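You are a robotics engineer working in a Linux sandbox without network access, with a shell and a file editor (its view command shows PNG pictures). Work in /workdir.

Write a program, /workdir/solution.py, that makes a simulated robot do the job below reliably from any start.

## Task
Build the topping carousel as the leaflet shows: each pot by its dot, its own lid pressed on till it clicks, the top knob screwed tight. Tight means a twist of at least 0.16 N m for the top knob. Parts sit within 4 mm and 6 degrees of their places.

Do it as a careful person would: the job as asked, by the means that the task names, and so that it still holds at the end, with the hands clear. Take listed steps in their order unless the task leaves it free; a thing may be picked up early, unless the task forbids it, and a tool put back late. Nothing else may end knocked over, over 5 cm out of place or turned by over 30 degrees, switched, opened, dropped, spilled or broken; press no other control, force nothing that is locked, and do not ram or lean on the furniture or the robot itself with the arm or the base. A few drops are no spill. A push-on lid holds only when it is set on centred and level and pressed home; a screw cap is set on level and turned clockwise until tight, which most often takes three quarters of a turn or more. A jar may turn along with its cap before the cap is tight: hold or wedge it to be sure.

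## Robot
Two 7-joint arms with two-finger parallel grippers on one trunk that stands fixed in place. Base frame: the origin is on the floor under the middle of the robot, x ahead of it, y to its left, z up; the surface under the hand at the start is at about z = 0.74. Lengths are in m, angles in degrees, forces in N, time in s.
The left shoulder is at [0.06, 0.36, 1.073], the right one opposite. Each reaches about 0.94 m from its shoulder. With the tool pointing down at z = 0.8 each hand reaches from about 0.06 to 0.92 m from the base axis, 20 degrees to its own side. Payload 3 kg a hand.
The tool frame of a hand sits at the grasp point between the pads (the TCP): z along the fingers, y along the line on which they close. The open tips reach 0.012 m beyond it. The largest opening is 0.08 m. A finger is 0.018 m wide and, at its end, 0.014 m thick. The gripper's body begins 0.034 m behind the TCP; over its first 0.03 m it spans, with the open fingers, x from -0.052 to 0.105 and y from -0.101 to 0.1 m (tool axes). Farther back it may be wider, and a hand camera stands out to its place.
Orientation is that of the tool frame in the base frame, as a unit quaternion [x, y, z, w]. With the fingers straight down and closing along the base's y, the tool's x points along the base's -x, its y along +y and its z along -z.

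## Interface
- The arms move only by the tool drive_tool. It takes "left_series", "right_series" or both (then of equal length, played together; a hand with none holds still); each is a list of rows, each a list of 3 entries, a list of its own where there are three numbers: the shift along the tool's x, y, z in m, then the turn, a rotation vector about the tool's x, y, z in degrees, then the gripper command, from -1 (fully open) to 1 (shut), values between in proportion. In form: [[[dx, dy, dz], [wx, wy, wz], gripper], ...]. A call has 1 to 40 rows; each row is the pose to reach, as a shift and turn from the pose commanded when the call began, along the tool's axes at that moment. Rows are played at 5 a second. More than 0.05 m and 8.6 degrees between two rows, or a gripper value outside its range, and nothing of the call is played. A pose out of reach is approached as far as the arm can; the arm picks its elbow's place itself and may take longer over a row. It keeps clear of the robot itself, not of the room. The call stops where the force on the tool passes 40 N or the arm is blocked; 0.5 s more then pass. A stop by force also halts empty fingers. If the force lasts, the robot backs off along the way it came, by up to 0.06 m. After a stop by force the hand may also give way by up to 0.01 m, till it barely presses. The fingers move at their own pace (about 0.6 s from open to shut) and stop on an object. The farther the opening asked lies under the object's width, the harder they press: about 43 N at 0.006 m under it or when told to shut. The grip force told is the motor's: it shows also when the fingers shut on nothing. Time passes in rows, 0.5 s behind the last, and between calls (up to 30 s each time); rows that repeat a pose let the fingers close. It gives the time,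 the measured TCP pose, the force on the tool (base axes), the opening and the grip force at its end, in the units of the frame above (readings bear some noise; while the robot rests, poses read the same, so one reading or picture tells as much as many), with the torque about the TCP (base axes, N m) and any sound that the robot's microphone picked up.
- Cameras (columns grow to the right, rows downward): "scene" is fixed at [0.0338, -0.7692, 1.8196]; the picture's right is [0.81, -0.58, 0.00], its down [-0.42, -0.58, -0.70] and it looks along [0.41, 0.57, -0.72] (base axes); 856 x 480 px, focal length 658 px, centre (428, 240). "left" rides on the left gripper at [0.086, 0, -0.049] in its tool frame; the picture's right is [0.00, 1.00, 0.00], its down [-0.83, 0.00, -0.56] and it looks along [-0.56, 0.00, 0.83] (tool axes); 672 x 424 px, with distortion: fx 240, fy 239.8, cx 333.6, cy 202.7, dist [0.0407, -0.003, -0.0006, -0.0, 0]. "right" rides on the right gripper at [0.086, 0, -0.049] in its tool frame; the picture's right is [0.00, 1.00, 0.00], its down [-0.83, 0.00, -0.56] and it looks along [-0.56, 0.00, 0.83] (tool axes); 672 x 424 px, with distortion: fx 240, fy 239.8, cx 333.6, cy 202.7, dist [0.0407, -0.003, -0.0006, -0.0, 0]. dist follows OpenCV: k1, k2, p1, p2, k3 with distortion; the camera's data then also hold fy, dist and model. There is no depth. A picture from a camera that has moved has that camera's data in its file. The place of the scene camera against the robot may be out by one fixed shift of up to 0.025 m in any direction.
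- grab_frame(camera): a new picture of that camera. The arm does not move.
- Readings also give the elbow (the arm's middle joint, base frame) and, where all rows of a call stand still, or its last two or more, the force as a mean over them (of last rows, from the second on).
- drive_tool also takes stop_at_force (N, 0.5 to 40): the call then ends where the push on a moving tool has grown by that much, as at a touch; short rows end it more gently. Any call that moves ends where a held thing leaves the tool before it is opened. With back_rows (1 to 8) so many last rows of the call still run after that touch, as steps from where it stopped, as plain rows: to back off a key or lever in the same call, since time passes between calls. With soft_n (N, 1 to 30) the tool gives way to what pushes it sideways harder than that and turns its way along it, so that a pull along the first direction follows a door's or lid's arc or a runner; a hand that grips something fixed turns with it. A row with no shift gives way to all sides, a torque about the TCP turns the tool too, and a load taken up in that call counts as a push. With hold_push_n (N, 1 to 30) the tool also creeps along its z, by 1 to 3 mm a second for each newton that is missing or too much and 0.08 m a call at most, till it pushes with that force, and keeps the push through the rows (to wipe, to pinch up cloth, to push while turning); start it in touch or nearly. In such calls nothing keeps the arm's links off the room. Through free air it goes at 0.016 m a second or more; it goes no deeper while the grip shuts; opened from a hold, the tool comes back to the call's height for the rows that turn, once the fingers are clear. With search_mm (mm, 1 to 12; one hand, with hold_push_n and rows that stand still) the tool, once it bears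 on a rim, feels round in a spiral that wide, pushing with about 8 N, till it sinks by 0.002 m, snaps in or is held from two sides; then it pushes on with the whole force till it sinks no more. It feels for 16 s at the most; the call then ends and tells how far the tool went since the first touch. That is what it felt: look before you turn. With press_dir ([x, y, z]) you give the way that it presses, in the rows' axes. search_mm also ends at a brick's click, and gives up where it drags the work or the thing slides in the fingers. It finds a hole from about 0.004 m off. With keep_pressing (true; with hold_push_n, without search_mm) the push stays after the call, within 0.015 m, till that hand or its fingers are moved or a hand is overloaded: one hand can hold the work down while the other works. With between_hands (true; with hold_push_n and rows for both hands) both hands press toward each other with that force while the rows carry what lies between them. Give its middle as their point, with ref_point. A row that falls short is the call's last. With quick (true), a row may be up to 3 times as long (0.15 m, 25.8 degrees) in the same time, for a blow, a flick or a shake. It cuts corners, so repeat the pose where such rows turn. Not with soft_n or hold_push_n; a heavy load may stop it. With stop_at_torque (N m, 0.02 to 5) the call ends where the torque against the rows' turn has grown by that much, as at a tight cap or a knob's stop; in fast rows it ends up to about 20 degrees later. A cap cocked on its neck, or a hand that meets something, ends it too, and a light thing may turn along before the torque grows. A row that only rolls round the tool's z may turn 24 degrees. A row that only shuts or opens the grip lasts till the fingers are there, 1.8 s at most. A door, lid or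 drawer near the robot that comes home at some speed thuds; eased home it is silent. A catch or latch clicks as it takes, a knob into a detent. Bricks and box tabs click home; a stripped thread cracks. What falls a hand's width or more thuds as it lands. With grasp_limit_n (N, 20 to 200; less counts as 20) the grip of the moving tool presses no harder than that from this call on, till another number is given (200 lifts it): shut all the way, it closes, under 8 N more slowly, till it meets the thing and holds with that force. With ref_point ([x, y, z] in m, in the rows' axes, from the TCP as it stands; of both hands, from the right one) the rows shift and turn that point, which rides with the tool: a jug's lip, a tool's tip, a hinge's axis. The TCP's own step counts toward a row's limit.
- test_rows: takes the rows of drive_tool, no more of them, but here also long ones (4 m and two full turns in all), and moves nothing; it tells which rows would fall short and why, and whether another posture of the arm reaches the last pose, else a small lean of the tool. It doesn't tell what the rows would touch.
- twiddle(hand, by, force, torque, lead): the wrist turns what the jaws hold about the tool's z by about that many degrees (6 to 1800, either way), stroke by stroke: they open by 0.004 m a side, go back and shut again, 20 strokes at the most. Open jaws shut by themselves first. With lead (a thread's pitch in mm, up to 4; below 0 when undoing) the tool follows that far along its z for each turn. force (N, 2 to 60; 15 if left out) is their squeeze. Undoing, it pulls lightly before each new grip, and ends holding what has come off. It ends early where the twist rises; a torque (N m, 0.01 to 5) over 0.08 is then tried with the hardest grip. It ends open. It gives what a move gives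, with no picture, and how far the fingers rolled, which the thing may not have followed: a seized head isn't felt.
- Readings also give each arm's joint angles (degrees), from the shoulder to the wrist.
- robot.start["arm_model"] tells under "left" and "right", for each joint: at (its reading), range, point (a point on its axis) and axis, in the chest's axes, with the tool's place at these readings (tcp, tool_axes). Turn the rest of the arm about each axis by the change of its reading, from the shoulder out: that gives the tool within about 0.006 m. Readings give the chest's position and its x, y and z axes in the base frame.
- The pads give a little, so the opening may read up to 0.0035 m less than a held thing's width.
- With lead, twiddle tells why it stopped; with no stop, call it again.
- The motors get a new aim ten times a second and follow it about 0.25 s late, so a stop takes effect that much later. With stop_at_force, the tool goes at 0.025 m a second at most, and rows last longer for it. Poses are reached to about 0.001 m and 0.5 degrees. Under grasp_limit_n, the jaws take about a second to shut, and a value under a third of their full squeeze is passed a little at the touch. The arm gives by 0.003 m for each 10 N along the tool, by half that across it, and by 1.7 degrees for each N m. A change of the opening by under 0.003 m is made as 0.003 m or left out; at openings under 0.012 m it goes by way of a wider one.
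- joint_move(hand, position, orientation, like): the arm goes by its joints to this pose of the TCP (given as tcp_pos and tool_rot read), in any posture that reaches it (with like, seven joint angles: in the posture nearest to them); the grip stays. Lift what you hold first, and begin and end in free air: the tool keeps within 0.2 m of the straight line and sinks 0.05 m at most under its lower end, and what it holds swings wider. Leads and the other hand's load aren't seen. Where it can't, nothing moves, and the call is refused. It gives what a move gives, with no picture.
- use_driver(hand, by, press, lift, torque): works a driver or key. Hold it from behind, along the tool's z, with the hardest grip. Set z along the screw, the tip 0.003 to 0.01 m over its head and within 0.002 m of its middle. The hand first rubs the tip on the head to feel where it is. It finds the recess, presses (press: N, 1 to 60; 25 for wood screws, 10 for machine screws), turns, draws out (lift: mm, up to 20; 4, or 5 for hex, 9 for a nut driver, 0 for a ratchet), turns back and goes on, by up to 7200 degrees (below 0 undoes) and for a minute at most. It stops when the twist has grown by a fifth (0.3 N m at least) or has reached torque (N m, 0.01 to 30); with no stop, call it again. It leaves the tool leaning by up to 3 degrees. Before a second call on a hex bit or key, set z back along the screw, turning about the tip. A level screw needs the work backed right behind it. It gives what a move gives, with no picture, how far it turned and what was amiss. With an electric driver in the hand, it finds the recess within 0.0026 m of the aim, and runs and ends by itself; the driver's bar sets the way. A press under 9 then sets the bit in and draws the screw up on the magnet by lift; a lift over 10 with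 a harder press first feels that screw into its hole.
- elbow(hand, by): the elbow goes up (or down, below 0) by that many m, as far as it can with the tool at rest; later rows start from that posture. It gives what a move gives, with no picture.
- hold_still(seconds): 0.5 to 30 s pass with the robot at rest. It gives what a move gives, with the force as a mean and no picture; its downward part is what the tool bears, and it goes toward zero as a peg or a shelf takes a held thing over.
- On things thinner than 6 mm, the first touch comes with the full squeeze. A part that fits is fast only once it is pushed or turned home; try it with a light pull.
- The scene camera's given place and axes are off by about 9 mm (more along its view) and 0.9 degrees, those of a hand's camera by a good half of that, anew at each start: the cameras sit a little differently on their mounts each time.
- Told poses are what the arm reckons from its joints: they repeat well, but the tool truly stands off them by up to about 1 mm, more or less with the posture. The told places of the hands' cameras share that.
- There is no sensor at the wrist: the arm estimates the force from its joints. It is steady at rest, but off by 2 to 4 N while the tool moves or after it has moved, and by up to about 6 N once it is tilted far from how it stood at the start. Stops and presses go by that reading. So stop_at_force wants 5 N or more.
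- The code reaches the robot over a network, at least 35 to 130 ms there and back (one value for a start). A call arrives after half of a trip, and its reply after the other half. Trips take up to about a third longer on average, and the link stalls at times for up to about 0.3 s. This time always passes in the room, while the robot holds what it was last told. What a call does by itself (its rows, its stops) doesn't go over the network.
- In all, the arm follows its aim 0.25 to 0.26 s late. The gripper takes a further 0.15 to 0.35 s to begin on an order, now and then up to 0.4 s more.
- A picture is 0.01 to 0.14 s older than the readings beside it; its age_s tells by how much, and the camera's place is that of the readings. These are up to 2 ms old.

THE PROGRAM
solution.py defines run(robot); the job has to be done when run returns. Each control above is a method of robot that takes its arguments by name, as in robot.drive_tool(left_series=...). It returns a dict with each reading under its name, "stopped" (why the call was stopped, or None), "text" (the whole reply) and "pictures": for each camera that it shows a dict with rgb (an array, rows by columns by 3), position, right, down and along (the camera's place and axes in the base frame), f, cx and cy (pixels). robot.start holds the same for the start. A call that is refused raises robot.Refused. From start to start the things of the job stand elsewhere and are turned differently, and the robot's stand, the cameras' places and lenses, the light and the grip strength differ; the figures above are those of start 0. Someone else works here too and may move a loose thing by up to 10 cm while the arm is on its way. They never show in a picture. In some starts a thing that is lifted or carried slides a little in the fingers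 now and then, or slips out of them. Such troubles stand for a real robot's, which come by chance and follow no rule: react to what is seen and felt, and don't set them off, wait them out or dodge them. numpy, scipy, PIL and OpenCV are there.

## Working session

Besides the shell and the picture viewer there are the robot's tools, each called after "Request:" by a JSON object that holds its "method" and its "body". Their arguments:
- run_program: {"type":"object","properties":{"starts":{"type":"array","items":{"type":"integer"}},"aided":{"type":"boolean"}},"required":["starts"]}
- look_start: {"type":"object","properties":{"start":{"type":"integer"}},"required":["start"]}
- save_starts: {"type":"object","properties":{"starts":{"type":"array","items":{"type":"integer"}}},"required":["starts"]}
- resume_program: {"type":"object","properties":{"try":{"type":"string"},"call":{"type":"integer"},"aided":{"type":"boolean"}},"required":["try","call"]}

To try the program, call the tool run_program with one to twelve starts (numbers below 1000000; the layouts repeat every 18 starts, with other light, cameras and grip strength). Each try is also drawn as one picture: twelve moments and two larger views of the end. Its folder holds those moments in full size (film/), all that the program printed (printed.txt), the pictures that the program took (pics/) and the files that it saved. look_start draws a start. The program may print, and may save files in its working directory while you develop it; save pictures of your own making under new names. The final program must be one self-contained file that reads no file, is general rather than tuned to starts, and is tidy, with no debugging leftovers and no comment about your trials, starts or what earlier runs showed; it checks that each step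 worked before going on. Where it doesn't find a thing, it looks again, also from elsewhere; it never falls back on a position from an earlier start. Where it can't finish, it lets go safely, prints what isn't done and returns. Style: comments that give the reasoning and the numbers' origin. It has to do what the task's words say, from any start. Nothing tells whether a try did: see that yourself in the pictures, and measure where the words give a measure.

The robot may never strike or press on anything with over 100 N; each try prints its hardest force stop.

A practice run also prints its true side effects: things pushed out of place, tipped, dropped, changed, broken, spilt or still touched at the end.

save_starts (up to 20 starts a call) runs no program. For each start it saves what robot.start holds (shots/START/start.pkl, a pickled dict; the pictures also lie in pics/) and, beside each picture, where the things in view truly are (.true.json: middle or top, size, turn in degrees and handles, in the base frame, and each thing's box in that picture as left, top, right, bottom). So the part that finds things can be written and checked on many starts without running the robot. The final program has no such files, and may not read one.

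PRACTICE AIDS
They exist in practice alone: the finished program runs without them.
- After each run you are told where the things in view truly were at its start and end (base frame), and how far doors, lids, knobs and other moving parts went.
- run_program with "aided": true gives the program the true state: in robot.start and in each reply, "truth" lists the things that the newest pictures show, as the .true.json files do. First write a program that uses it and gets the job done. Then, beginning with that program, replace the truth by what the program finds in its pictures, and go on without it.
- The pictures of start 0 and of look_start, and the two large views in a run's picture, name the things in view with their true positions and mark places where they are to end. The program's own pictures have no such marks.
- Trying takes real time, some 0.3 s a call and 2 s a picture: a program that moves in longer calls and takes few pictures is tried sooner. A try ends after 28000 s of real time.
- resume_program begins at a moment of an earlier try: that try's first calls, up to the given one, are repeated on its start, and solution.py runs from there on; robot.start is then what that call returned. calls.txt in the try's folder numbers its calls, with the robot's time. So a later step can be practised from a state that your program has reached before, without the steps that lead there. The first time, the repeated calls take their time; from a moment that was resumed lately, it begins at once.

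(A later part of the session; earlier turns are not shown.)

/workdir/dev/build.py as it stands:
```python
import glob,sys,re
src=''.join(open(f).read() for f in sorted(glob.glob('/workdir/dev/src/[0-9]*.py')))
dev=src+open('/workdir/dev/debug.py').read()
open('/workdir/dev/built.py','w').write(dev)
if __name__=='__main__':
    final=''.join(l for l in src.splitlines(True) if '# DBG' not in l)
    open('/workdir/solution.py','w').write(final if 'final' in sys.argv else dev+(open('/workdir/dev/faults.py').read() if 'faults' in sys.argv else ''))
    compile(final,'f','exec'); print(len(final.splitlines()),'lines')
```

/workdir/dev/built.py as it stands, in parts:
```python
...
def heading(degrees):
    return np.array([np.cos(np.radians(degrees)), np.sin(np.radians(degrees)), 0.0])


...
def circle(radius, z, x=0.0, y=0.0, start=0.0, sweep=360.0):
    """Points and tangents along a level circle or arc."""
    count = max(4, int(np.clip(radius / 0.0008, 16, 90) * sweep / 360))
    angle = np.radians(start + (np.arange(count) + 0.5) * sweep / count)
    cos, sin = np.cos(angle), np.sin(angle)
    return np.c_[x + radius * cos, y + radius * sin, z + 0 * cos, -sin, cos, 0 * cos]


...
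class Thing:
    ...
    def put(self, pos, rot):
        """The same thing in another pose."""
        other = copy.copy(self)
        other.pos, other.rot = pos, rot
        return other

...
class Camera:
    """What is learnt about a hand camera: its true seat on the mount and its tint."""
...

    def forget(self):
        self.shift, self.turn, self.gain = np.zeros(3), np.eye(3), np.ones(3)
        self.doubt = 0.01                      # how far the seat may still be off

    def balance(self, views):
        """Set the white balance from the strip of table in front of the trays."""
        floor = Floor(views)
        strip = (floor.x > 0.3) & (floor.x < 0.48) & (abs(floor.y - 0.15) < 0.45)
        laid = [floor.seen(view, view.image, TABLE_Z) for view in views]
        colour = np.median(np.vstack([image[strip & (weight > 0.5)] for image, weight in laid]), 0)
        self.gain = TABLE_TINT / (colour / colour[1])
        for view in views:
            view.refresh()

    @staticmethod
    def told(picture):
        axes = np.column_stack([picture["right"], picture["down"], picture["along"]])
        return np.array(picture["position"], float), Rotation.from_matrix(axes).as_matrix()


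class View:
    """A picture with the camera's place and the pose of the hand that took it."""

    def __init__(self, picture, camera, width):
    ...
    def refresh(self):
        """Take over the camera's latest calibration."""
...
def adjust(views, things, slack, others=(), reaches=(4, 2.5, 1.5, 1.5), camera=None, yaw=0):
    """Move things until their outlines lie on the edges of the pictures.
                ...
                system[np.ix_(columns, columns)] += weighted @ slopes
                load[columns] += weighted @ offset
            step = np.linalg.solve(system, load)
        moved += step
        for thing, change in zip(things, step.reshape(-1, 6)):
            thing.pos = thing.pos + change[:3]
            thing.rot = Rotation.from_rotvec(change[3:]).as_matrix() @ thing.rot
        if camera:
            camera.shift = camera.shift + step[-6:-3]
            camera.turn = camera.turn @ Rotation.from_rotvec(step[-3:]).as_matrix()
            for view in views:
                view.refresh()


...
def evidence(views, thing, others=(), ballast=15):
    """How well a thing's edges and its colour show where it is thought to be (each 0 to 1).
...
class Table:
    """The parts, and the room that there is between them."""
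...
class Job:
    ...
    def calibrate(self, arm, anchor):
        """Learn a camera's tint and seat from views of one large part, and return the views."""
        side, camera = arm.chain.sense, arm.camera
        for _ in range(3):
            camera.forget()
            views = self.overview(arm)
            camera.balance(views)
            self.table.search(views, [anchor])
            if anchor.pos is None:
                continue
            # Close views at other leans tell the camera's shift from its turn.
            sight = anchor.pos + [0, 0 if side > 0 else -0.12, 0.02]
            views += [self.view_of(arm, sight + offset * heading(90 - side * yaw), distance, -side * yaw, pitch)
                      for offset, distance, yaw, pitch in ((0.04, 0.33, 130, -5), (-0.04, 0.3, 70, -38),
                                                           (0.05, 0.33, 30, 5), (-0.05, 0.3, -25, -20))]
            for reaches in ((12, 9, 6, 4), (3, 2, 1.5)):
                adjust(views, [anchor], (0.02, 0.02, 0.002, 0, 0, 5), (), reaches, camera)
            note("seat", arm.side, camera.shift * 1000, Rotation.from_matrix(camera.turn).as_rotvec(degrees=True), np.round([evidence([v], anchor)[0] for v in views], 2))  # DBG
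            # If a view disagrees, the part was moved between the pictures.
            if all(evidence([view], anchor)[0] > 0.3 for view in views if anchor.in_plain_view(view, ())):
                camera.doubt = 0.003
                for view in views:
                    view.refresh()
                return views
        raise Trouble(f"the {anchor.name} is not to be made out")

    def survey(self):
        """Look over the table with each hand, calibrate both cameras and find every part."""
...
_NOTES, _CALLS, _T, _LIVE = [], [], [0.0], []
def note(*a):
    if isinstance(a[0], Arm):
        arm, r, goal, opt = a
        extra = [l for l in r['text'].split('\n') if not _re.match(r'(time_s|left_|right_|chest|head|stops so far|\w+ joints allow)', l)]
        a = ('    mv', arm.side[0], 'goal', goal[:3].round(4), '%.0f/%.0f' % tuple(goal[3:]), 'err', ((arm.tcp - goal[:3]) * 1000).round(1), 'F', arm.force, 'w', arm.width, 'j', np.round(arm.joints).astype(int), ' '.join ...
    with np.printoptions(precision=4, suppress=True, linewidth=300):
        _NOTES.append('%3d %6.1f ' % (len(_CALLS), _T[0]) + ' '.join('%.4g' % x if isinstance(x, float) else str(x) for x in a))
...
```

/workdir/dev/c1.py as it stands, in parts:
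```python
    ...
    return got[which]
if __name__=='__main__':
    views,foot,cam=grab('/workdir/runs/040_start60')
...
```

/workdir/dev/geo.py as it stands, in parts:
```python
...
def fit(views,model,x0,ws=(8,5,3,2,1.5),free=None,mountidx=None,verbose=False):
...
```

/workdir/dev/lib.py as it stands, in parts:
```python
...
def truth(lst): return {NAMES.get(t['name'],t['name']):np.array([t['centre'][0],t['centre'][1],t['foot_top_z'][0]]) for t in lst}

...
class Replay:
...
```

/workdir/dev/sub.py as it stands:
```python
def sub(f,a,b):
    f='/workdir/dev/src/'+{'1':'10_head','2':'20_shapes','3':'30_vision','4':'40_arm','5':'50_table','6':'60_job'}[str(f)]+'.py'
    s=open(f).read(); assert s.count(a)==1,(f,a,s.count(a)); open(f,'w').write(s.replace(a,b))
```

View /workdir/dev/m.png

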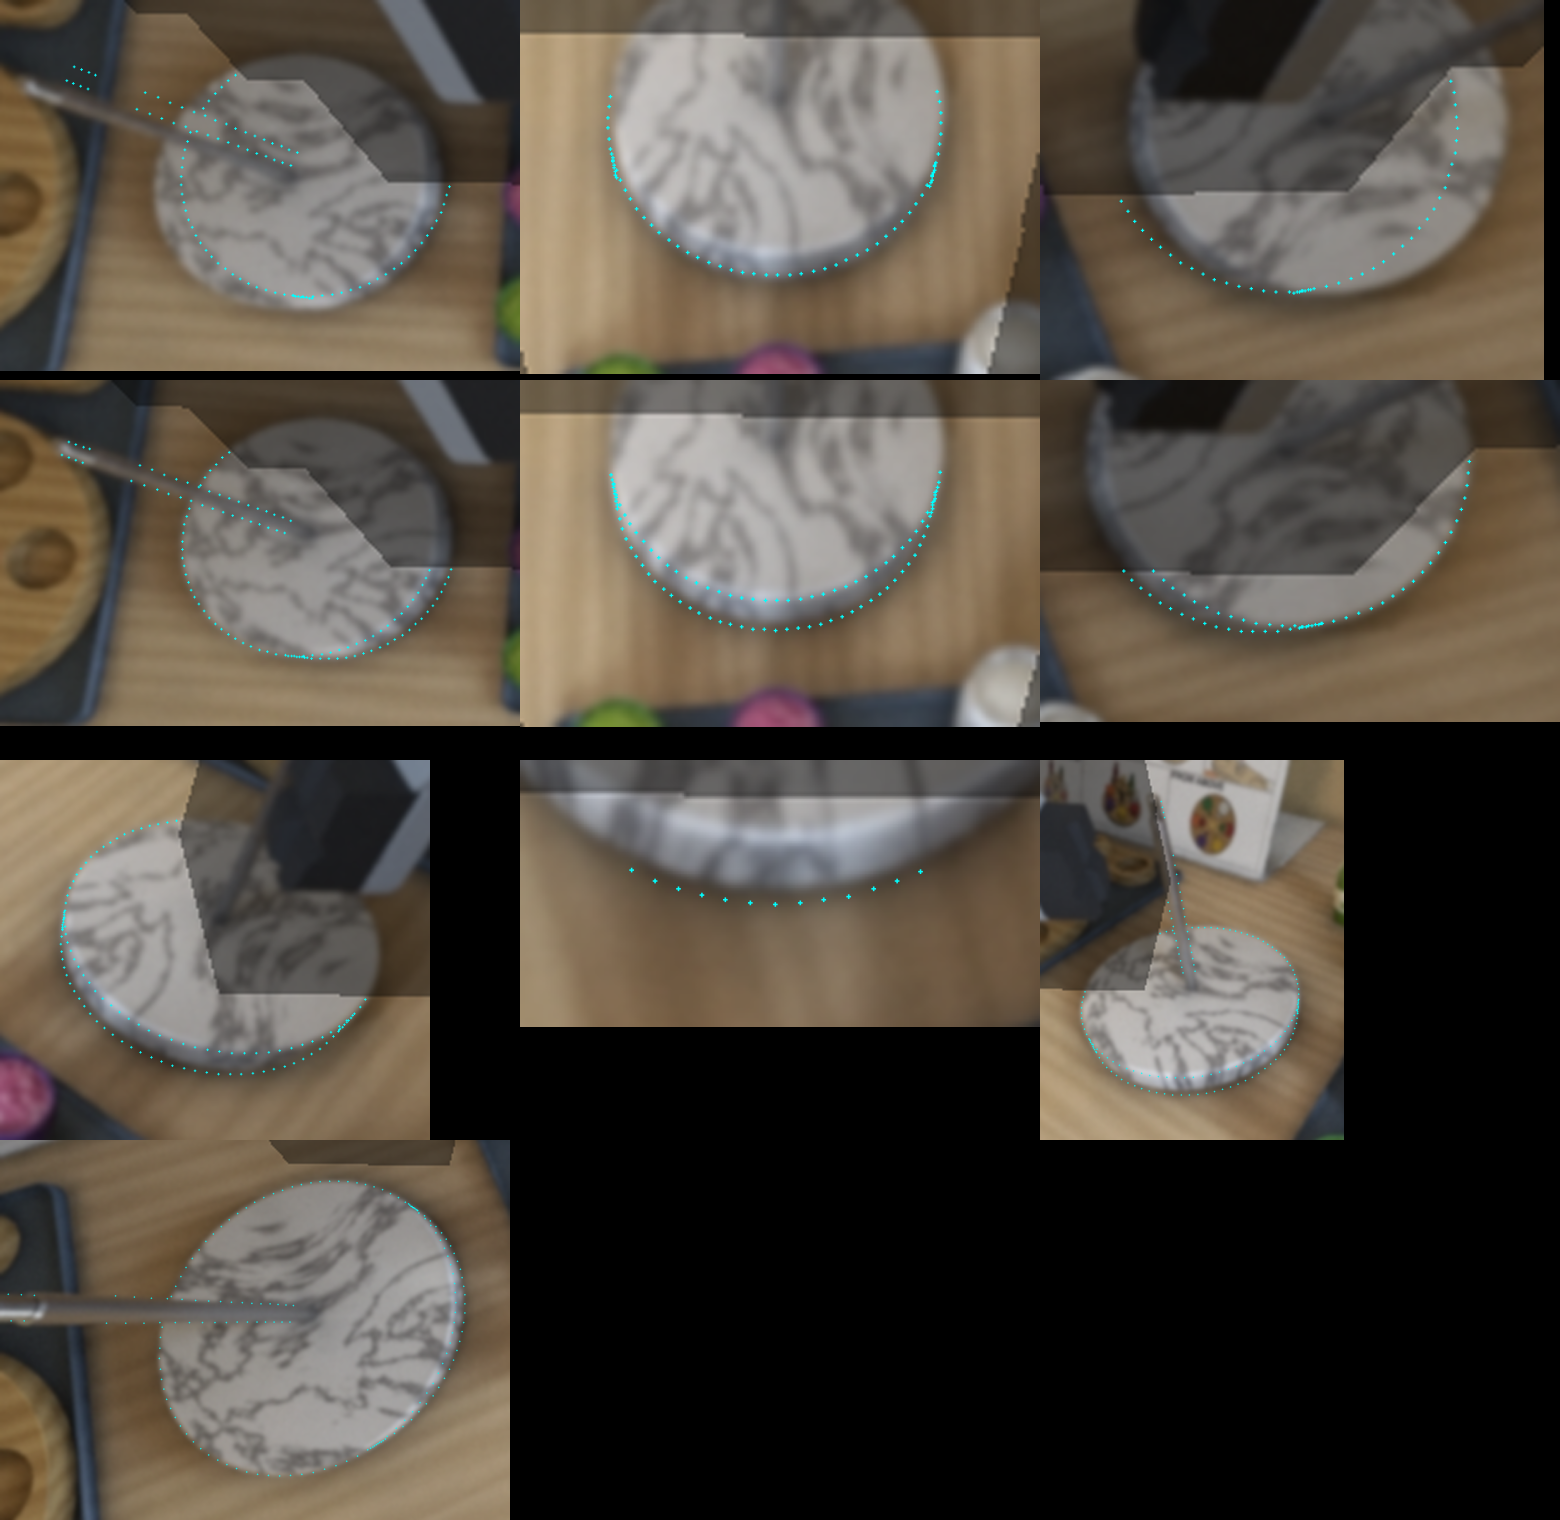

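```bash
cd /workdir/dev; cp -r src src_v7; cat > /tmp/e.py <<'E'
import sys; sys.path.insert(0,'/workdir/dev')
from sub import sub
sub(3,'''    def forget(self):
        self.shift, self.turn, self.gain = np.zeros(3), np.eye(3), np.ones(3)
        self.doubt = 0.01                      # how far the seat may still be off
''','''    def forget(self):
        self.shift, self.turn, self.gain = np.zeros(3), np.eye(3), np.ones(3)
        self.doubt = 0.01                      # how far the seat may still be off

    def set_seat(self, shift, turn, views):
        self.shift, self.turn = shift, turn
        for view in views:
            view.refresh()

    def fit_seat(self, views, anchor):
        """Fit the seat together with one large part. Seen from one side, the part's lower edge
        can pass for its rim, 0.02 m away, so the fit also starts from places all round."""
        fits = []
        for offset in [0, *(0.02 * heading(way) for way in range(0, 360, 60))]:
            self.set_seat(np.zeros(3), np.eye(3), views)
            trial = anchor.put(anchor.pos + offset, anchor.rot)
            for reaches in ((12, 9, 6, 4), (3, 2, 1.5)):
                adjust(views, [trial], (0.02, 0.02, 0.002, 0, 0, 5), (), reaches, self)
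            fits.append((evidence(views, trial)[0], trial.pos, trial.rot, self.shift, self.turn))
        note("seat fits", np.round([fit[0] for fit in fits], 2))  # DBG
        _, anchor.pos, anchor.rot, shift, turn = max(fits, key=lambda fit: fit[0])
        self.set_seat(shift, turn, views)
''')
sub(3,'''            camera.shift = camera.shift + step[-6:-3]
            camera.turn = camera.turn @ Rotation.from_rotvec(step[-3:]).as_matrix()
            for view in views:
                view.refresh()
''','''            camera.set_seat(camera.shift + step[-6:-3],
                            camera.turn @ Rotation.from_rotvec(step[-3:]).as_matrix(), views)
''')
sub(6,'''            for reaches in ((12, 9, 6, 4), (3, 2, 1.5)):
                adjust(views, [anchor], (0.02, 0.02, 0.002, 0, 0, 5), (), reaches, camera)
''','''            camera.fit_seat(views, anchor)
''')
E
python3 /tmp/e.py; python3 build.py
cat > c3.py <<'E'
from lib import *
for r in sys.argv[1:]:
    d='/workdir/runs/'+r
    R=Replay(d); built._NOTES.clear(); job=Job(R)
    tr={}
    for c in [R.start]+[c[2] for c in R.calls[:38]]: tr.update(truth(c.get('truth') or []))
    orig=Table.read_dots
    t=time.time()
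    def stop(self,v):
        if sys._getframe(1).f_code.co_name=='survey': raise End
        return orig(self,v)
    Table.read_dots=stop
    try: job.survey()
    except (End,Trouble) as e: msg=str(e)
    Table.read_dots=orig
    print(r,msg,'%.0fs'%(time.time()-t),[(n,((job.table[n].pos-tr[n])*1000).round(1).tolist()) for n in('foot','turntable') if job.table[n].pos is not None and n in tr])
    for l in built._NOTES:
        if ' seat ' in l: print('    ',l[11:])
    sys.stdout.flush()
E
export OMP_NUM_THREADS=1; python3 c3.py 040_start60 040_start57 040_start59
```

```text
2002 lines
040_start60 20 joint_move 4s [('foot', [-1.4, -1.1, -2.8])]
     seat fits [0.43 0.22 0.46 0.68 0.39 0.31 0.28]
     seat right [0.8951 4.6872 4.725 ] [-0.4345  0.2385 -0.6581] [0.49 0.59 0.65 0.61 0.   0.6  0.67]
040_start57  7s [('foot', [-1.1, -0.6, -1.0]), ('turntable', [-0.1, 0.1, 0.0])]
     seat fits [0.77 0.44 0.77 0.37 0.35 0.77 0.66]
     seat right [-1.9036 -6.0616 -2.6881] [-0.3055  0.1528 -0.2551] [0.66 0.7  0.73 0.71 0.58 0.65 0.72]
     seat fits [0.87 0.39 0.47 0.31 0.31 0.87 0.87]
     seat left [0.8575 4.7202 4.0848] [-0.1625 -0.1193  0.0476] [0.84 0.85 0.82 0.82 0.88 0.82 0.89]
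040_start59  9s [('foot', [0.5, -0.5, -1.9]), ('turntable', [-0.1, 0.1, -0.2])]
     seat fits [0.69 0.46 0.69 0.32 0.4  0.69 0.42]
     seat right [-0.7752  2.4297  8.1479] [0.101  0.1117 0.1653] [0.58 0.58 0.   0.68 0.37 0.6  0.68]
     seat fits [0.87 0.87 0.87 0.67 0.5  0.87 0.87]
     seat left [  6.3641  -2.8709 -13.0165] [-0.6412 -0.5236 -0.0737] [0.82 0.87 0.82 0.82 0.88 0.82 0.88]
```

```bash
cd /workdir/dev; cat > c4.py <<'E'
from lib import *
def grab(d, which=0):
    R=Replay(d); built._NOTES.clear(); job=Job(R); got=[]
    orig=Camera.fit_seat
    def fs(self,views,anchor):
        got.append((views,anchor.put(anchor.pos.copy(),anchor.rot.copy()),self))
        if len(got)>which: raise End
        return orig(self,views,anchor)
    Camera.fit_seat=fs
    try: job.survey()
    except End: pass
    finally: Camera.fit_seat=orig
    tr={}
    for c in [R.start]+[c[2] for c in R.calls[:38]]: tr.update(truth(c.get('truth') or []))
    return (*got[which],tr)
if __name__=='__main__':
  for r in sys.argv[1:]:
    views,foot,cam,tr=grab('/workdir/runs/'+r)
    print(r,((foot.pos-tr['foot'])*1000).round(1))
    base=foot.shape
    low=copy.copy(base); low.edges=np.vstack([base.edges,circle(0.0943,0.005)])
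    rows=[]
    for dx in np.arange(-3,4)*0.008:
        row=''
        for sh in (base,low):
            for dy in np.arange(-3,4)*0.008:
                cam.set_seat(np.zeros(3),np.eye(3),views)
                t=foot.put(tr['foot']+[dx,dy,0],np.eye(3)); t.shape=sh
                for reaches in ((12, 9, 6, 4), (3, 2, 1.5)): adjust(views,[t],(0.02,0.02,0.002,0,0,5),(),reaches,cam)
                row+=' %2d'%(100*evidence(views,t)[0])
            row+='   |'
        print(row,flush=True)
E
export OMP_NUM_THREADS=1; (python3 c4.py 040_start60 040_start57 040_start59 > /tmp/a.txt &  python3 c4.py 038_start50 038_start53 040_start63 > /tmp/b.txt; wait); cat /tmp/a.txt /tmp/b.txt
```

```text
040_start60 [  2.4 -22.8  -0.1]
 34 36 40 21 18 11  1   | 38 38 37 25 20 14  4   |
 47 68 68 68 54 17  3   | 53 69 69 69 69 27  4   |
 47 68 68 68 68 68 12   | 70 69 69 69 69 69 18   |
 40 50 68 68 68 68 19   | 53 69 69 69 69 69 24   |
 36 39 68 68 68 68 21   | 37 52 69 69 69 70 16   |
 29 32 32 37 48 23 16   | 35 38 40 44 46 27 16   |
 20 20 26 16 23 19 18   | 27 30 27 19 24 12 14   |
040_start57 [ 0.  -0.6 -0.6]
 34 31 35 26 18 21 14   | 30 35 41 34 30 24 18   |
 45 76 76 70 37 21 15   | 47 76 76 55 47 23 19   |
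 76 76 76 76 76 51 20   | 76 76 76 76 76 53 23   |
 76 76 76 76 76 76 29   | 76 76 76 76 76 76 40   |
 48 76 76 76 76 76 25   | 58 76 76 76 76 76 28   |
 25 43 52 76 76 37 28   | 30 52 51 76 76 34 23   |
 22 28 28 32 30 26 23   | 26 32 32 35 33 26 24   |
040_start59 [-2.9  1.6  2.5]
 30 40 43 43 33 26 14   | 30 45 48 49 37 36 24   |
 38 69 69 69 63 32 23   | 45 69 69 69 53 38 23   |
 41 69 69 69 69 47 33   | 47 69 69 69 69 47 37   |
 33 69 69 69 69 69 47   | 39 69 69 69 69 69 37   |
 27 27 69 69 69 69 46   | 30 46 69 69 69 69 36   |
 17 24 29 69 69 69 29   | 23 37 36 69 62 49 31   |
 19 19 22 27 33 30 24   | 20 20 29 24 25 28 21   |
038_start50 [-4.7 10.9  1.9]
 26 40 45 45 31 35 25   | 26 40 40 41 37 31 26   |
 44 74 74 74 74 34 28   | 41 73 73 73 73 50 33   |
 32 74 74 74 74 74 37   | 30 73 73 73 73 73 41   |
 22 42 74 74 74 74 74   | 27 47 73 73 73 73 44   |
 23 22 36 74 74 74 31   | 21 30 42 73 73 69 34   |
 24 16 33 35 35 40 33   | 25 17 25 32 37 42 30   |
 17 16 20 17 18 18 17   | 16 15 23 19 24 16 15   |
038_start53 [-10.2  -8.4   0.1]
 32 34 34 38 32 21 21   | 31 34 33 49 33 23 24   |
 43 55 61 76 53 30 26   | 46 57 62 62 63 28 23   |
 30 56 76 76 76 76 24   | 41 57 70 70 70 70 30   |
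 33 42 76 76 76 76 43   | 39 51 70 70 70 70 70   |
 21 29 76 76 76 76 76   | 23 34 51 70 70 70 70   |
 20 24 32 50 40 36 16   | 24 28 31 45 39 41 17   |
 12 13 12 18 12  8  6   | 18 15 17 27 26 15  7   |
040_start63 [ -1.6 -22.9  -0.6]
 43 36 16 14 12  9 10   | 39 38 19 17 17 11 11   |
 78 78 53 39 22 18 13   | 76 76 52 36 22 20 11   |
 78 78 78 78 42 20 10   | 76 76 76 65 48 20 20   |
 78 78 78 78 42 29 14   | 76 76 76 76 65 33 22   |
 57 78 78 78 78 39 16   | 76 76 76 76 76 28 25   |
 44 48 51 48 58 36 20   | 48 76 60 76 55 27 22   |
 27 37 41 45 40 21 16   | 35 36 38 36 36 30 12   |
```

```bash
cd /workdir/dev; cat > /tmp/e.py <<'E'
import sys; sys.path.insert(0,'/workdir/dev')
from sub import sub
sub(3,'''        """Fit the seat together with one large part. Seen from one side, the part's lower edge
        can pass for its rim, 0.02 m away, so the fit also starts from places all round."""
        fits = []
        for offset in [0, *(0.02 * heading(way) for way in range(0, 360, 60))]:
            self.set_seat(np.zeros(3), np.eye(3), views)
            trial = anchor.put(anchor.pos + offset, anchor.rot)
''','''        """Fit the seat together with one large part.

        Seen from one side, the part's lower edge can pass for its rim, 0.025 m away, and the
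        fit finds home only from within 0.012 m. So it starts from a grid of places.
        """
        fits = []
        for x, y in itertools.product(np.linspace(-0.03, 0.03, 5), repeat=2):
            self.set_seat(np.zeros(3), np.eye(3), views)
            trial = anchor.put(anchor.pos + [x, y, 0], anchor.rot)
''')
sub(3,'''np.round([fit[0] for fit in fits], 2))''','''np.round(sorted(fit[0] for fit in fits)[:-9:-1], 2))''')
E
python3 /tmp/e.py; python3 build.py; ls ../runs | awk -F_start '{a[$2]=$0} END{for(k in a) print a[k]}' | sort > /tmp/last.txt; wc -l /tmp/last.txt; cat /tmp/last.txt | tr '\n' ' '
```

```text
2005 lines
64 /tmp/last.txt
018_start16 018_start17 019_start5 021_start1 021_start13 021_start3 021_start7 021_start8 023_start0 023_start2 023_start4 023_start6 024_start11 024_start12 024_start14 024_start15 024_start9 026_start10 027_start18 027_start20 027_start21 027_start22 027_start23 028_start19 028_start24 028_start25 028_start26 028_start27 028_start28 029_start29 029_start30 029_start31 029_start32 029_start33 029_start34 030_start35 030_start36 030_start37 030_start38 031_start39 031_start40 031_start41 031_start42 031_start43 031_start44 032_start45 033_start46 033_start48 037_start47 037_start49 038_start50 038_start51 038_start53 038_start54 038_start55 039_start52 039_start56 039_start58 040_start57 040_start59 040_start60 040_start61 040_start62 040_start63 
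```

```bash
cd /workdir/dev; export OMP_NUM_THREADS=1; (python3 c3.py $(sed -n '1~2p' /tmp/last.txt | tail -n 24) > /tmp/a.txt 2>&1 &  python3 c3.py $(sed -n '2~2p' /tmp/last.txt | tail -n 24) > /tmp/b.txt 2>&1; wait); cat /tmp/a.txt /tmp/b.txt | grep -v "seat left\|seat right" | paste - - - | sed 's/seat fits//g; s/  */ /g' | cut -c1-230
```

```text
024_start9 21s [('foot', [-0.8, -1.1, -2.2]), ('turntable', [0.5, 0.7, 0.4])]	 [0.76 0.76 0.75 0.75 0.75 0.75 0.75 0.34]	 [0.87 0.87 0.87 0.87 0.78 0.67 0.54 0.39]
027_start18 24s [('foot', [-0.6, 1.6, -3.0]), ('turntable', [-0.7, 0.7, 0.2])]	 [0.76 0.76 0.76 0.76 0.76 0.76 0.43 0.42]	 [0.86 0.86 0.86 0.86 0.86 0.86 0.86 0.27]
027_start21 23s [('foot', [-0.6, -0.7, -2.3]), ('turntable', [0.1, 0.1, 0.3])]	 [0.78 0.78 0.78 0.78 0.78 0.56 0.41 0.39]	 [0.86 0.86 0.86 0.86 0.86 0.86 0.49 0.29]
027_start23 21s [('foot', [-0.0, -1.9, -2.2]), ('turntable', [-0.0, 0.4, -0.3])]	 [0.67 0.67 0.67 0.67 0.67 0.67 0.54 0.33]	 [0.85 0.85 0.85 0.53 0.38 0.38 0.29 0.27]
028_start24 22s [('foot', [-1.5, -0.1, -2.2]), ('turntable', [0.1, 0.1, -0.6])]	 [0.76 0.76 0.76 0.76 0.58 0.51 0.45 0.36]	 [0.86 0.86 0.86 0.86 0.86 0.6 0.56 0.41]
028_start26 23s [('foot', [-0.8, 0.2, -4.9]), ('turntable', [0.4, -0.3, -0.4])]	 [0.78 0.78 0.78 0.78 0.78 0.78 0.78 0.4 ]	 [0.88 0.88 0.88 0.88 0.88 0.88 0.4 0.34]
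028_start28 24s [('foot', [-0.8, -1.9, -3.4]), ('turntable', [-0.5, 0.3, 0.2])]	 [0.75 0.75 0.75 0.75 0.75 0.65 0.58 0.39]	 [0.88 0.88 0.88 0.88 0.88 0.88 0.88 0.43]
029_start30 21s [('foot', [-1.1, -0.9, -2.4]), ('turntable', [-0.5, 0.2, -0.3])]	 [0.72 0.72 0.72 0.72 0.72 0.72 0.72 0.47]	 [0.89 0.89 0.89 0.89 0.89 0.68 0.46 0.46]
029_start32 22s [('foot', [0.4, -1.9, -1.3]), ('turntable', [-0.2, 1.6, -0.0])]	 [0.72 0.72 0.72 0.66 0.52 0.4 0.36 0.35]	 [0.83 0.83 0.83 0.83 0.48 0.45 0.2 0.18]
029_start34 21s [('foot', [-1.5, -2.0, -2.9]), ('turntable', [-0.4, 0.3, -0.6])]	 [0.68 0.68 0.68 0.53 0.52 0.46 0.45 0.36]	 [0.87 0.87 0.87 0.87 0.87 0.71 0.5 0.31]
030_start36 23s [('foot', [-0.0, -0.7, -1.6]), ('turntable', [-0.1, 0.7, -0.0])]	 [0.76 0.76 0.76 0.76 0.76 0.76 0.76 0.46]	 [0.87 0.87 0.87 0.87 0.87 0.87 0.57 0.46]
030_start38 18s [('foot', [-1.1, -0.9, -3.2]), ('turntable', [0.2, 0.5, 0.6])]	 [0.75 0.75 0.75 0.75 0.75 0.75 0.53 0.45]	 [0.87 0.87 0.87 0.87 0.87 0.7 0.37 0.36]
031_start40 18s [('foot', [-1.5, 0.1, -1.7]), ('turntable', [1.0, -0.4, -0.4])]	 [0.76 0.76 0.76 0.76 0.76 0.76 0.76 0.76]	 [0.87 0.87 0.87 0.87 0.87 0.79 0.32 0.23]
031_start42 17s [('foot', [-0.6, -1.1, -2.0]), ('turntable', [0.3, 0.6, -0.3])]	 [0.73 0.73 0.73 0.73 0.73 0.73 0.4 0.39]	 [0.88 0.88 0.53 0.46 0.38 0.34 0.28 0.23]
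031_start44 17s [('foot', [-0.5, 1.0, -1.5]), ('turntable', [-0.2, -0.1, 0.7])]	 [0.75 0.75 0.75 0.75 0.75 0.75 0.58 0.44]	 [0.87 0.87 0.87 0.87 0.87 0.8 0.43 0.41]
033_start46 17s [('foot', [0.2, -0.9, -3.2]), ('turntable', [-0.7, -1.7, 1.3])]	 [0.77 0.77 0.77 0.77 0.77 0.64 0.56 0.46]	 [0.87 0.87 0.87 0.87 0.7 0.46 0.27 0.15]
037_start47 17s [('foot', [-0.4, -1.1, -4.0]), ('turntable', [-0.3, -0.6, -0.3])]	 [0.7 0.7 0.7 0.7 0.7 0.7 0.7 0.36]	 [0.87 0.87 0.87 0.87 0.87 0.87 0.5 0.36]
038_start50 17s [('foot', [-0.2, -0.0, -2.3]), ('turntable', [0.2, -0.8, 1.2])]	 [0.75 0.75 0.59 0.53 0.46 0.41 0.4 0.39]	 [0.88 0.88 0.88 0.88 0.88 0.69 0.46 0.33]
038_start53 17s [('foot', [2.1, -1.4, -1.9]), ('turntable', [-0.6, 0.0, -0.7])]	 [0.77 0.77 0.77 0.77 0.68 0.39 0.38 0.35]	 [0.87 0.87 0.87 0.87 0.87 0.87 0.47 0.39]
038_start55 18s [('foot', [0.7, -1.4, -2.9]), ('turntable', [0.1, -0.9, 0.4])]	 [0.75 0.75 0.75 0.75 0.75 0.75 0.59 0.42]	 [0.88 0.88 0.88 0.88 0.88 0.88 0.42 0.29]
039_start56 16s [('foot', [0.4, -0.3, -2.0]), ('turntable', [-0.3, -0.7, -0.1])]	 [0.76 0.76 0.76 0.76 0.76 0.76 0.76 0.76]	 [0.87 0.87 0.87 0.87 0.87 0.87 0.87 0.33]
040_start57 16s [('foot', [-1.3, -0.7, -0.0]), ('turntable', [-0.1, 0.1, 0.1])]	 [0.77 0.77 0.77 0.77 0.77 0.77 0.76 0.46]	 [0.87 0.87 0.87 0.87 0.87 0.46 0.38 0.37]
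040_start60 20 joint_move 6s [('foot', [-1.4, -1.1, -2.8])]	 [0.68 0.68 0.68 0.68 0.68 0.47 0.43 0.38]	040_start62 16s [('foot', [-0.8, -0.8, -1.9]), ('turntable', [-0.2, 0.2, -0.0])]
 [0.72 0.72 0.72 0.72 0.72 0.72 0.57 0.48]	 [0.85 0.85 0.85 0.85 0.71 0.67 0.37 0.29]	Traceback (most recent call last):
 File "/workdir/dev/c3.py", line 4, in <module>	 R=Replay(d); built._NOTES.clear(); job=Job(R)	 File "/workdir/dev/lib.py", line 26, in __init__
 s.d=d; s.start,s.calls=pickle.load(open(d+'/calls.pkl','rb')); s.i=0	 ~~~~^^^^^^^^^^^^^^^^^^^^^	FileNotFoundError: [Errno 2] No such file or directory: '/workdir/runs/026_start10/calls.pkl'
```

```bash
cd /workdir; cat runs/040_start57/printed.txt; grep -n "TROUBLE" runs/040_start57/notes.txt; n=$(grep -n "no hand could" runs/040_start57/notes.txt | head -1 | cut -d: -f1); sed -n "$((n-25)),$((n+110))p" runs/040_start57/notes.txt | grep -v "trial\|route" | cut -c1-190
```

```text
tier: it slipped out of the fingers
green bottle: no hand could get at it
The carousel is built.
659:275  628.2 TROUBLE tier it slipped out of the fingers
946:372 1088.0 TROUBLE green bottle no hand could get at it
372 1088.0 dots 7.8 0 7.8
372 1088.0 confirm tier [0.6215 0.1404 0.8783] [-0.1 -0.1  0.7] yaw 85.2 tilt 0.0 e 0.60 c 0.86
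372 1088.0 fallen green bottle [0.6195 0.0837 0.9394] [-0.0034  0.0593 -0.9982] tilt 177 m 0.138
372 1088.0 SEATED green bottle [ 2.5 -2.8 58.1] tilt 176.6 turn 2.7
372 1088.0 ===== green bottle advance
372 1088.0 TROUBLE green bottle no hand could get at it
373 1104.7     mv l goal [0.6576 0.0889 1.0121] -176/-15 err [0.1 0.2 0.2] F [ 0.1  1.8 -1.3] w 0.0801 j [ -26   28   58  108  -42   50 -124]  
374 1105.6     mv l goal [0.6576 0.0889 1.0121] -176/-15 err [0.1 0.2 0.2] F [-0.1  1.7 -1.4] w 0.0801 j [ -26   28   58  108  -42   50 -124]  
374 1105.6 ===== green bottle find
374 1105.6 find green bottle
375 1111.5     mv l goal [0.3804 0.4114 1.1341] -27/-2 err [ 0.5  1.1 -0.2] F [0.5 0.4 0.6] w 0.0801 j [-51 -51  32 146  23  82 -60]  
376 1113.4     mv l goal [0.33 0.47 1.15] 0/0 err [ 0.6  0.3 -0.2] F [ 0.6  0.8 -0.2] w 0.0801 j [-60 -57  27 148  22  86 -46]  
377 1115.2 straighten left [-22.7, -49.9, 0.4, 149.5, 0.3, 80.4, -22.4]
378 1119.5     mv l goal [0.5599 0.0798 1.0078] 4/-10 err [-0.1 -0.3  0.2] F [-2.1  0.6  0.8] w 0.0801 j [ -6  15  36 110  -4  66  36]  
380 1124.0     mv l goal [0.6169 0.1224 1.0121] -86/-15 err [-0.1 -0.  -0.2] F [-0.5  0.7  0.3] w 0.0801 j [-12  23  44 102 -30  73 -43]  
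382 1128.5     mv l goal [0.6582 0.0863 1.0121] -176/-15 err [-0.2  0.4 -0.1] F [-0.8  1.7 -0.2] w 0.0801 j [ -26   28   58  108  -42   50 -124]  
383 1128.5 confirm turntable [0.6219 0.1407 0.776 ] [ 0.  -0.1 -0. ] yaw 87.7 tilt 0.0 e 0.56 c 0.91
383 1128.5 dots 7.5 0 7.5
383 1128.5 confirm tier [0.6216 0.1404 0.8786] [0.  0.1 0.3] yaw 85.3 tilt 0.0 e 0.60 c 0.86
383 1128.5 fallen green bottle [0.6194 0.0842 0.8791] [ 0. -0.  1.] tilt 0 m 0.113
383 1128.5 SEATED green bottle [ 2.3 -2.4 -2.5] tilt 0.0 turn 2.5
383 1128.5 ===== red bottle advance
383 1128.5 grip red bottle (1.56, 'right', -20.0, 20.0, 0.0, -20.0)
384 1145.9     mv l goal [0.3805 0.411  1.1341] -27/-2 err [0.  0.4 0. ] F [1.1 1.  0.1] w 0.0801 j [-51 -51  32 146  23  83 -60]  
385 1147.9     mv l goal [0.33 0.47 1.15] 0/0 err [-0.2  0.1 -0.4] F [-0.3  1.4 -0.1] w 0.0801 j [-60 -57  27 148  22  86 -47]  
386 1149.7 straighten left [-22.7, -50.0, 0.3, 149.6, 0.4, 80.3, -22.4]
387 1154.6     mv r goal [ 0.7803 -0.3266  0.9034] -20/20 err [ 0.1 -0.2 -0.1] F [-0.9  0.1  0.4] w 0.0359 j [-10  36  15 100 -32  31  46]  
388 1154.6 confirm red bottle [ 0.7776 -0.3268  0.7444] [-2.7 -0.2  0.4] yaw 0.0 tilt 0.0 e 0.67 c 0.75
389 1157.5     mv r goal [ 0.7776 -0.3268  0.856 ] -20/20 err [ 0.1 -0.5  0.2] F [-1.   0.6  1.1] w 0.0359 j [ -9  40  12 100 -35  26  49] stop_at_f=7 
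390 1157.5 confirm red bottle [ 0.7777 -0.3267  0.7445] [0.1 0.  0.1] yaw 0.0 tilt 0.0 e 0.70 c 0.63
391 1159.6     mv r goal [ 0.7777 -0.3267  0.8289] -20/20 err [-0.1 -0.3 -0.4] F [-1.2 -0.2  0.7] w 0.0359 j [ -7  43  10  99 -36  24  50] stop_at_f=7 
392 1161.3     mv r goal [ 0.7777 -0.3268  0.8288] -20/20 err [-0.1 -0.2 -0.2] F [-1.1 -0.1  0.8] w 0.0203 j [ -7  43  10  99 -36  24  50]  
393 1169.8     mv r goal [0.6259 0.1942 1.0117] -20/20 err [-0.4 -0.4  0.2] F [-0.7 -0.4 -0.3] w 0.0203 j [ 38  48  18  60 -34  70  80]  
394 1169.8 in hand red bottle [-0.1  0.2 -2.8] lean -0.4 e 0.70
394 1169.8 confirm turntable [0.6207 0.1408 0.776 ] [-1.2  0.2  0. ] yaw 87.8 tilt 0.0 e 0.61 c 0.84
394 1169.8 dots 3 0 3
394 1169.8 confirm tier [0.6203 0.1422 0.8779] [-0.1  1.6 -0.7] yaw 86.9 tilt 3.0 e 0.56 c 0.83
394 1169.8 confirm tier [0.6205 0.142  0.8775] [ 0.2 -0.2 -0.5] yaw 86.9 tilt 3.0 e 0.57 c 0.83
395 1172.1     mv r goal [0.6232 0.1956 0.9864] -20/20 err [-0.2 -0.2 -0.5] F [-1.3 -0.3 -0.4] w 0.0203 j [ 38  48  17  62 -34  67  82] stop_at_f=7 
396 1176.0     mv r goal [0.6232 0.1956 0.9634] -20/20 err [-0.6 -0.1  4.7] F [-0.1  0.   2.1] w 0.0203 j [ 38  49  17  64 -35  65  82] stop_at_f=6 stopped in row 16 (right hand): touch
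396 1176.0 steer -0.1
397 1177.5     mv r goal [0.6232 0.1956 0.9681] -20/20 err [-0.6 -0.2 -0. ] F [-0.2 -0.1  1.5] w 0.0361 j [ 38  49  17  64 -35  65  82]  
398 1179.0     mv r goal [0.6231 0.1956 1.0431] -20/20 err [-1.1 -0.3 -0.1] F [-1.9  1.   0.8] w 0.0361 j [ 39  46  17  57 -33  73  79]  
399 1179.0 confirm turntable [0.6211 0.141  0.776 ] [0.3 0.1 0. ] yaw 87.8 tilt 0.0 e 0.57 c 0.83
399 1179.0 dots 3.4 0 3.4
399 1179.0 confirm tier [0.6207 0.1425 0.8768] [-0.1  0.4 -0.6] yaw 86.1 tilt 0.0 e 0.55 c 0.83
399 1179.0 confirm red bottle [0.6226 0.1956 0.883 ] [-1.9 -0.8  3.2] yaw 0.4 tilt 2.2 e 0.66 c 0.75
399 1179.0 SEATED red bottle [-1.9 -0.8  3.2] tilt 2.2 turn 1.8
400 1185.2     mv r goal [ 0.33 -0.55  1.15] -20/0 err [-0.9 -0.2 -1. ] F [-0.7 -0.1  0.1] w 0.0361 j [ -2 -47 -25 145 -18  80   3]  
401 1186.9 straighten right [-34.4, -42.0, -0.5, 145.1, -0.5, 76.9, -14.5]
401 1186.9 cpu 186.5
```

```bash
cd /workdir; n=$(grep -n "no hand could" runs/040_start57/notes.txt | head -1 | cut -d: -f1); sed -n "$((n-85)),$((n-3))p" runs/040_start57/notes.txt | grep -v "route" | cut -c1-170 | awk '!/trial/ || ($NF=="True" && $(NF-1)>0.07)'
```

```text
344  980.3 fallen green bottle [0.6195 0.0843 0.8789] [ 0. -0.  1.] tilt 0 m 0.109
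345 1015.7     mv l goal [0.3793 0.4112 1.1341] -27/-2 err [0.4 0.3 0.1] F [-0.9  0.3 -0.7] w 0.0801 j [-51 -51  32 146  23  82 -60]  
346 1017.6     mv l goal [0.33 0.47 1.15] 0/0 err [-0.1  0.2  0.2] F [ 1.2  1.  -0.8] w 0.0801 j [-60 -57  26 148  22  86 -46]  
347 1019.4 straighten left [-22.7, -50.0, 0.5, 149.6, 0.2, 80.2, -22.3]
348 1020.5     mv l goal [0.33   0.47   1.1523] 0/0 err [ 0.3 -0.1  0.2] F [-0.5  2.4 -0.7] w 0.0801 j [-23 -50   0 149   0  81 -22]  
349 1023.4     mv l goal [0.5726 0.4    1.1665] -0/-28 err [-0.3 -0.2 -0.2] F [-1.1  1.4  0.2] w 0.0801 j [-16  11  14  88  -4 109  -2]  
351 1027.8     mv l goal [0.625  0.3933 1.1394] -85/-25 err [ 0.2 -0.4 -0.2] F [-1.1  1.3  1.5] w 0.0801 j [-14   3  20 106 -26  77 -73]  
353 1031.8     mv l goal [0.6734 0.303  1.1148] -160/-30 err [ 0.1 -0.3 -0.4] F [-1.   1.7  1.2] w 0.0801 j [ -12   -1   19  123  -23   34 -136]  
355 1037.6     mv l goal [0.3586 0.4561 1.1485] -13/-3 err [-0.1  0.3  0.1] F [-0.6  1.  -1.1] w 0.0801 j [-33 -45  12 146   7  81 -39]  
356 1039.1     mv l goal [0.33 0.47 1.15] 0/0 err [-0.5  0.  -0.2] F [-0.6  0.7  0.1] w 0.0801 j [-38 -51  11 149   9  81 -32]  
357 1040.3 straighten left [-22.8, -49.9, 0.3, 149.4, 0.4, 80.5, -22.9]
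358 1044.7     mv r goal [ 0.5739 -0.1302  1.1667] 0/-28 err [-1.1  0.9 -0.2] F [ 0.4 -0.8  1.1] w 0.0798 j [ -5  22  32  76   1 110  28]  
360 1049.0     mv r goal [ 0.6252 -0.1221  1.1396] 85/-25 err [-0.9  0.7 -0.4] F [0.2 0.  1. ] w 0.0798 j [ -4  24  43  81 -34  99 -46]  
362 1053.0     mv r goal [ 0.6722 -0.0324  1.1148] 160/-30 err [-1.2  0.6 -0.3] F [-1.9  0.8  1.4] w 0.0798 j [ -14   24   56   96  -52   62 -100]  
363 1053.0   trial green bottle [0.6189 0.0861 0.9233] tilt 0 e 0.59 c 0.97 m 0.157 True
363 1053.0   trial green bottle [0.6175 0.1059 0.9014] tilt 141 e 0.56 c 0.87 m 0.108 True
363 1053.0   trial green bottle [0.6179 0.0903 0.8866] tilt 168 e 0.55 c 0.93 m 0.100 True
363 1053.0   trial green bottle [0.6189 0.0861 0.9233] tilt 0 e 0.59 c 0.97 m 0.160 True
363 1053.0   trial green bottle [0.619  0.0859 0.8947] tilt 180 e 0.56 c 0.92 m 0.118 True
363 1053.0 fallen green bottle [0.6189 0.0861 0.8783] [-0. -0.  1.] tilt 0 m 0.160
364 1071.2     mv r goal [ 0.3933 -0.4541  1.1448] 13/-6 err [-0.4 -0.3 -0.3] F [-0.8  0.3  0.2] w 0.0798 j [-45 -40  24 140  12  81 -42]  
365 1073.3     mv r goal [ 0.33 -0.55  1.15] -20/0 err [-0.4 -0.1 -0.8] F [ 0.3  0.5 -0.2] w 0.0798 j [-57 -44  17 145  12  79 -27]  
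366 1074.7 straighten right [-34.2, -41.9, -0.8, 145.0, -0.5, 77.1, -14.8]
367 1078.9     mv l goal [0.5593 0.082  1.0078] 4/-10 err [ 0.3 -0.2 -0.4] F [-0.2  1.1  0. ] w 0.0801 j [ -6  15  36 111  -4  66  36]  
369 1083.4     mv l goal [0.6162 0.1248 1.0121] -86/-15 err [ 0.3 -0.1 -0.4] F [-1.4  0.7 -0.7] w 0.0801 j [-11  23  43 102 -29  72 -44]  
371 1088.0     mv l goal [0.6576 0.0888 1.0121] -176/-15 err [0.1 0.3 0.2] F [-0.1  1.7 -1.4] w 0.0801 j [ -26   28   58  108  -42   50 -124]  
372 1088.0 confirm turntable [0.6219 0.1407 0.776 ] [-0.2 -0.  -0. ] yaw 87.8 tilt 0.0 e 0.58 c 0.90
372 1088.0 dots 7.8 0 7.8
372 1088.0 confirm tier [0.6215 0.1404 0.8783] [-0.1 -0.1  0.7] yaw 85.2 tilt 0.0 e 0.60 c 0.86
372 1088.0   trial green bottle [0.6194 0.0844 0.9236] tilt 0 e 0.53 c 0.85 m 0.094 True
372 1088.0   trial green bottle [0.6194 0.0852 0.8944] tilt 180 e 0.57 c 0.87 m 0.103 True
372 1088.0   trial green bottle [0.6192 0.0836 0.9232] tilt 0 e 0.52 c 0.85 m 0.091 True
372 1088.0   trial green bottle [0.6193 0.0864 0.8945] tilt 177 e 0.61 c 0.88 m 0.138 True
372 1088.0 fallen green bottle [0.6195 0.0837 0.9394] [-0.0034  0.0593 -0.9982] tilt 177 m 0.138
```

```bash
cd /workdir; grep -n "SEATED green bottle" runs/040_start57/notes.txt | head -1; n=$(grep -n "SEATED green bottle" runs/040_start57/notes.txt | head -1 | cut -d: -f1); sed -n "$((n-22)),$((n+45))p" runs/040_start57/notes.txt | grep -v "route" | cut -c1-170 | awk '!/trial/ || ($NF=="True" && $(NF-1)>0.07)'; grep -c "find " runs/0{38,39,40}_*/notes.txt;  grep -h -B3 "===== .* find" runs/0{38,39,40}_*/notes.txt | grep "SEATED\|doubt" | cut -c1-150
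```

```text
783:336  959.2 SEATED green bottle [-1.  -2.3  0.4] tilt 0.7 turn 7.6
323  936.4     mv l goal [0.8889 0.0443 0.8999] -20/30 err [ 0.3  0.8 -0.7] F [-0.4  2.1 -0.6] w 0.0364 j [21 68  0 46  0 36  1]  
324  936.4 confirm green bottle [0.8898 0.0421 0.7402] [ 0.9 -2.2  0.2] yaw 0.0 tilt 0.0 e 0.56 c 0.76
325  939.3     mv l goal [0.8898 0.0421 0.852 ] -20/30 err [ 0.8  1.  -0.6] F [-0.4  2.2  0.7] w 0.0364 j [21 75  0 40  0 36  1] stop_at_f=7 
326  939.3 confirm green bottle [0.8897 0.0417 0.7406] [-0.1 -0.4  0.4] yaw -0.0 tilt 0.0 e 0.57 c 0.61
327  941.4     mv l goal [0.8897 0.0417 0.8255] -20/30 err [-0.   0.8 -0.5] F [-1.2  1.1 -0.4] w 0.0364 j [21 80  0 34  0 36  2] stop_at_f=7 
328  943.1     mv l goal [0.8897 0.0418 0.8254] -20/30 err [-0.   0.6 -0.3] F [-1.2  0.9 -0.2] w 0.0203 j [21 80  0 34  0 36  2]  
329  948.5     mv l goal [0.6131 0.0867 1.0083] 10/30 err [ 0.4 -0.2 -0.7] F [ 0.4  2.6 -1.2] w 0.0203 j [ 72  11 -45 126 -26  24  61]  
330  948.5 in hand green bottle [ 0.4 -0.3  0.3] lean -0.2 e 0.62
330  948.5 confirm turntable [0.6218 0.1405 0.776 ] [-0.6 -0.1 -0. ] yaw 88.2 tilt 0.0 e 0.53 c 0.57
330  948.5 dots 1.2 0 1.2
330  948.5 confirm tier [0.6217 0.1412 0.8753] [-0.1  1.1  0.5] yaw 80.5 tilt 0.0 e 0.57 c 0.83
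330  948.5 confirm tier [0.6217 0.1411 0.8754] [-0.1 -0.1  0.1] yaw 80.6 tilt 0.0 e 0.57 c 0.83
331  950.9     mv l goal [0.6118 0.0878 0.9815] 10/30 err [-0.1 -0.1  0.2] F [-0.2  2.2  0.1] w 0.0203 j [ 71  14 -44 127 -25  21  62] stop_at_f=7 
332  954.5     mv l goal [0.6118 0.0878 0.9585] 10/30 err [0.4 0.1 5.6] F [0.4 2.5 1.2] w 0.0203 j [ 70  17 -43 128 -25  18  62] stop_at_f=6 stopped in row 16 (left hand)
332  954.5 steer 7.5
333  956.1     mv l goal [0.6188 0.0871 0.9661] 10/30 err [-0.1 -0.2 -0.6] F [-1.4  2.7 -1.4] w 0.0203 j [ 68  17 -42 126 -23  18  60] stop_at_f=8 
334  957.6     mv l goal [0.6188 0.0871 0.966 ] 10/30 err [-0.2 -0.2 -0.5] F [-1.2  2.7 -0.4] w 0.0361 j [ 68  17 -42 126 -23  18  60]  
335  959.2     mv l goal [0.6187 0.0871 1.0409] 10/30 err [-0.1  0.6  0.1] F [-0.5  2.  -1.5] w 0.0361 j [ 71   8 -44 124 -27  29  59]  
336  959.2 confirm turntable [0.621  0.1403 0.776 ] [-0.9 -0.3  0. ] yaw 86.8 tilt 0.0 e 0.23 c 0.00
336  959.2 confirm turntable [0.6213 0.1404 0.776 ] [-0.5 -0.2 -0. ] yaw 94.2 tilt 0.0 e 0.26 c 0.25
336  959.2 confirm green bottle [0.6118 0.0855 0.8788] [-1.  -2.3  0.4] yaw 29.8 tilt 0.7 e 0.34 c 0.88
336  959.2 SEATED green bottle [-1.  -2.3  0.4] tilt 0.7 turn 7.6
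336  959.2 ===== green bottle find
336  959.2 find green bottle
337  963.7     mv l goal [0.33 0.47 1.15] 0/0 err [-1.1 -0.4 -1.2] F [0.3 0.  0.1] w 0.0361 j [ 40 -71 -38 146 -36  98  20]  
338  966.3 straighten left [-22.7, -49.9, 0.3, 149.5, 0.4, 80.4, -22.8]
339  971.2     mv l goal [0.5522 0.0817 1.0078] 4/-10 err [-0.  -0.4 -0.1] F [ 0.   2.4 -0.2] w 0.0801 j [ -6  14  36 112  -3  65  35]  
341  975.7     mv l goal [0.6094 0.1242 1.0121] -86/-15 err [ 0.   0.2 -0.4] F [-1.2  0.3 -0.4] w 0.0801 j [-11  21  43 104 -28  72 -44]  
343  980.3     mv l goal [0.6506 0.088  1.0121] -176/-15 err [-0.3  0.3 -0.4] F [-1.2  2.8 -1. ] w 0.0801 j [ -27   27   58  110  -41   49 -124]  
344  980.3 confirm turntable [0.6221 0.1407 0.776 ] [ 0.3  0.2 -0. ] yaw 87.8 tilt 0.0 e 0.59 c 0.90
344  980.3 dots 7.6 0 7.6
344  980.3 confirm tier [0.6219 0.1404 0.8776] [-0.1 -0.9  2.2] yaw 85.2 tilt 0.0 e 0.60 c 0.88
344  980.3   trial green bottle [0.6195 0.0843 0.9239] tilt 0 e 0.53 c 0.86 m 0.109 True
344  980.3   trial green bottle [0.6197 0.085  0.8946] tilt 180 e 0.56 c 0.91 m 0.098 True
344  980.3   trial green bottle [0.6195 0.0843 0.9239] tilt 0 e 0.52 c 0.86 m 0.108 True
344  980.3   trial green bottle [0.6259 0.0878 0.8841] tilt 168 e 0.45 c 0.80 m 0.076 True
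runs/038_start50/notes.txt:0
runs/038_start51/notes.txt:1
runs/038_start52/notes.txt:10
runs/038_start53/notes.txt:1
runs/038_start54/notes.txt:0
runs/038_start55/notes.txt:0
runs/039_start52/notes.txt:0
runs/039_start56/notes.txt:0
runs/039_start57/notes.txt:2
runs/039_start58/notes.txt:0
runs/040_start57/notes.txt:3
runs/040_start59/notes.txt:1
runs/040_start60/notes.txt:0
runs/040_start61/notes.txt:2
runs/040_start62/notes.txt:3
runs/040_start63/notes.txt:1
336  959.2 SEATED green bottle [-1.  -2.3  0.4] tilt 0.7 turn 7.6
339  934.0 SEATED red bottle [-0.2  2.5  5.4] tilt 1.3 turn 0.5
```

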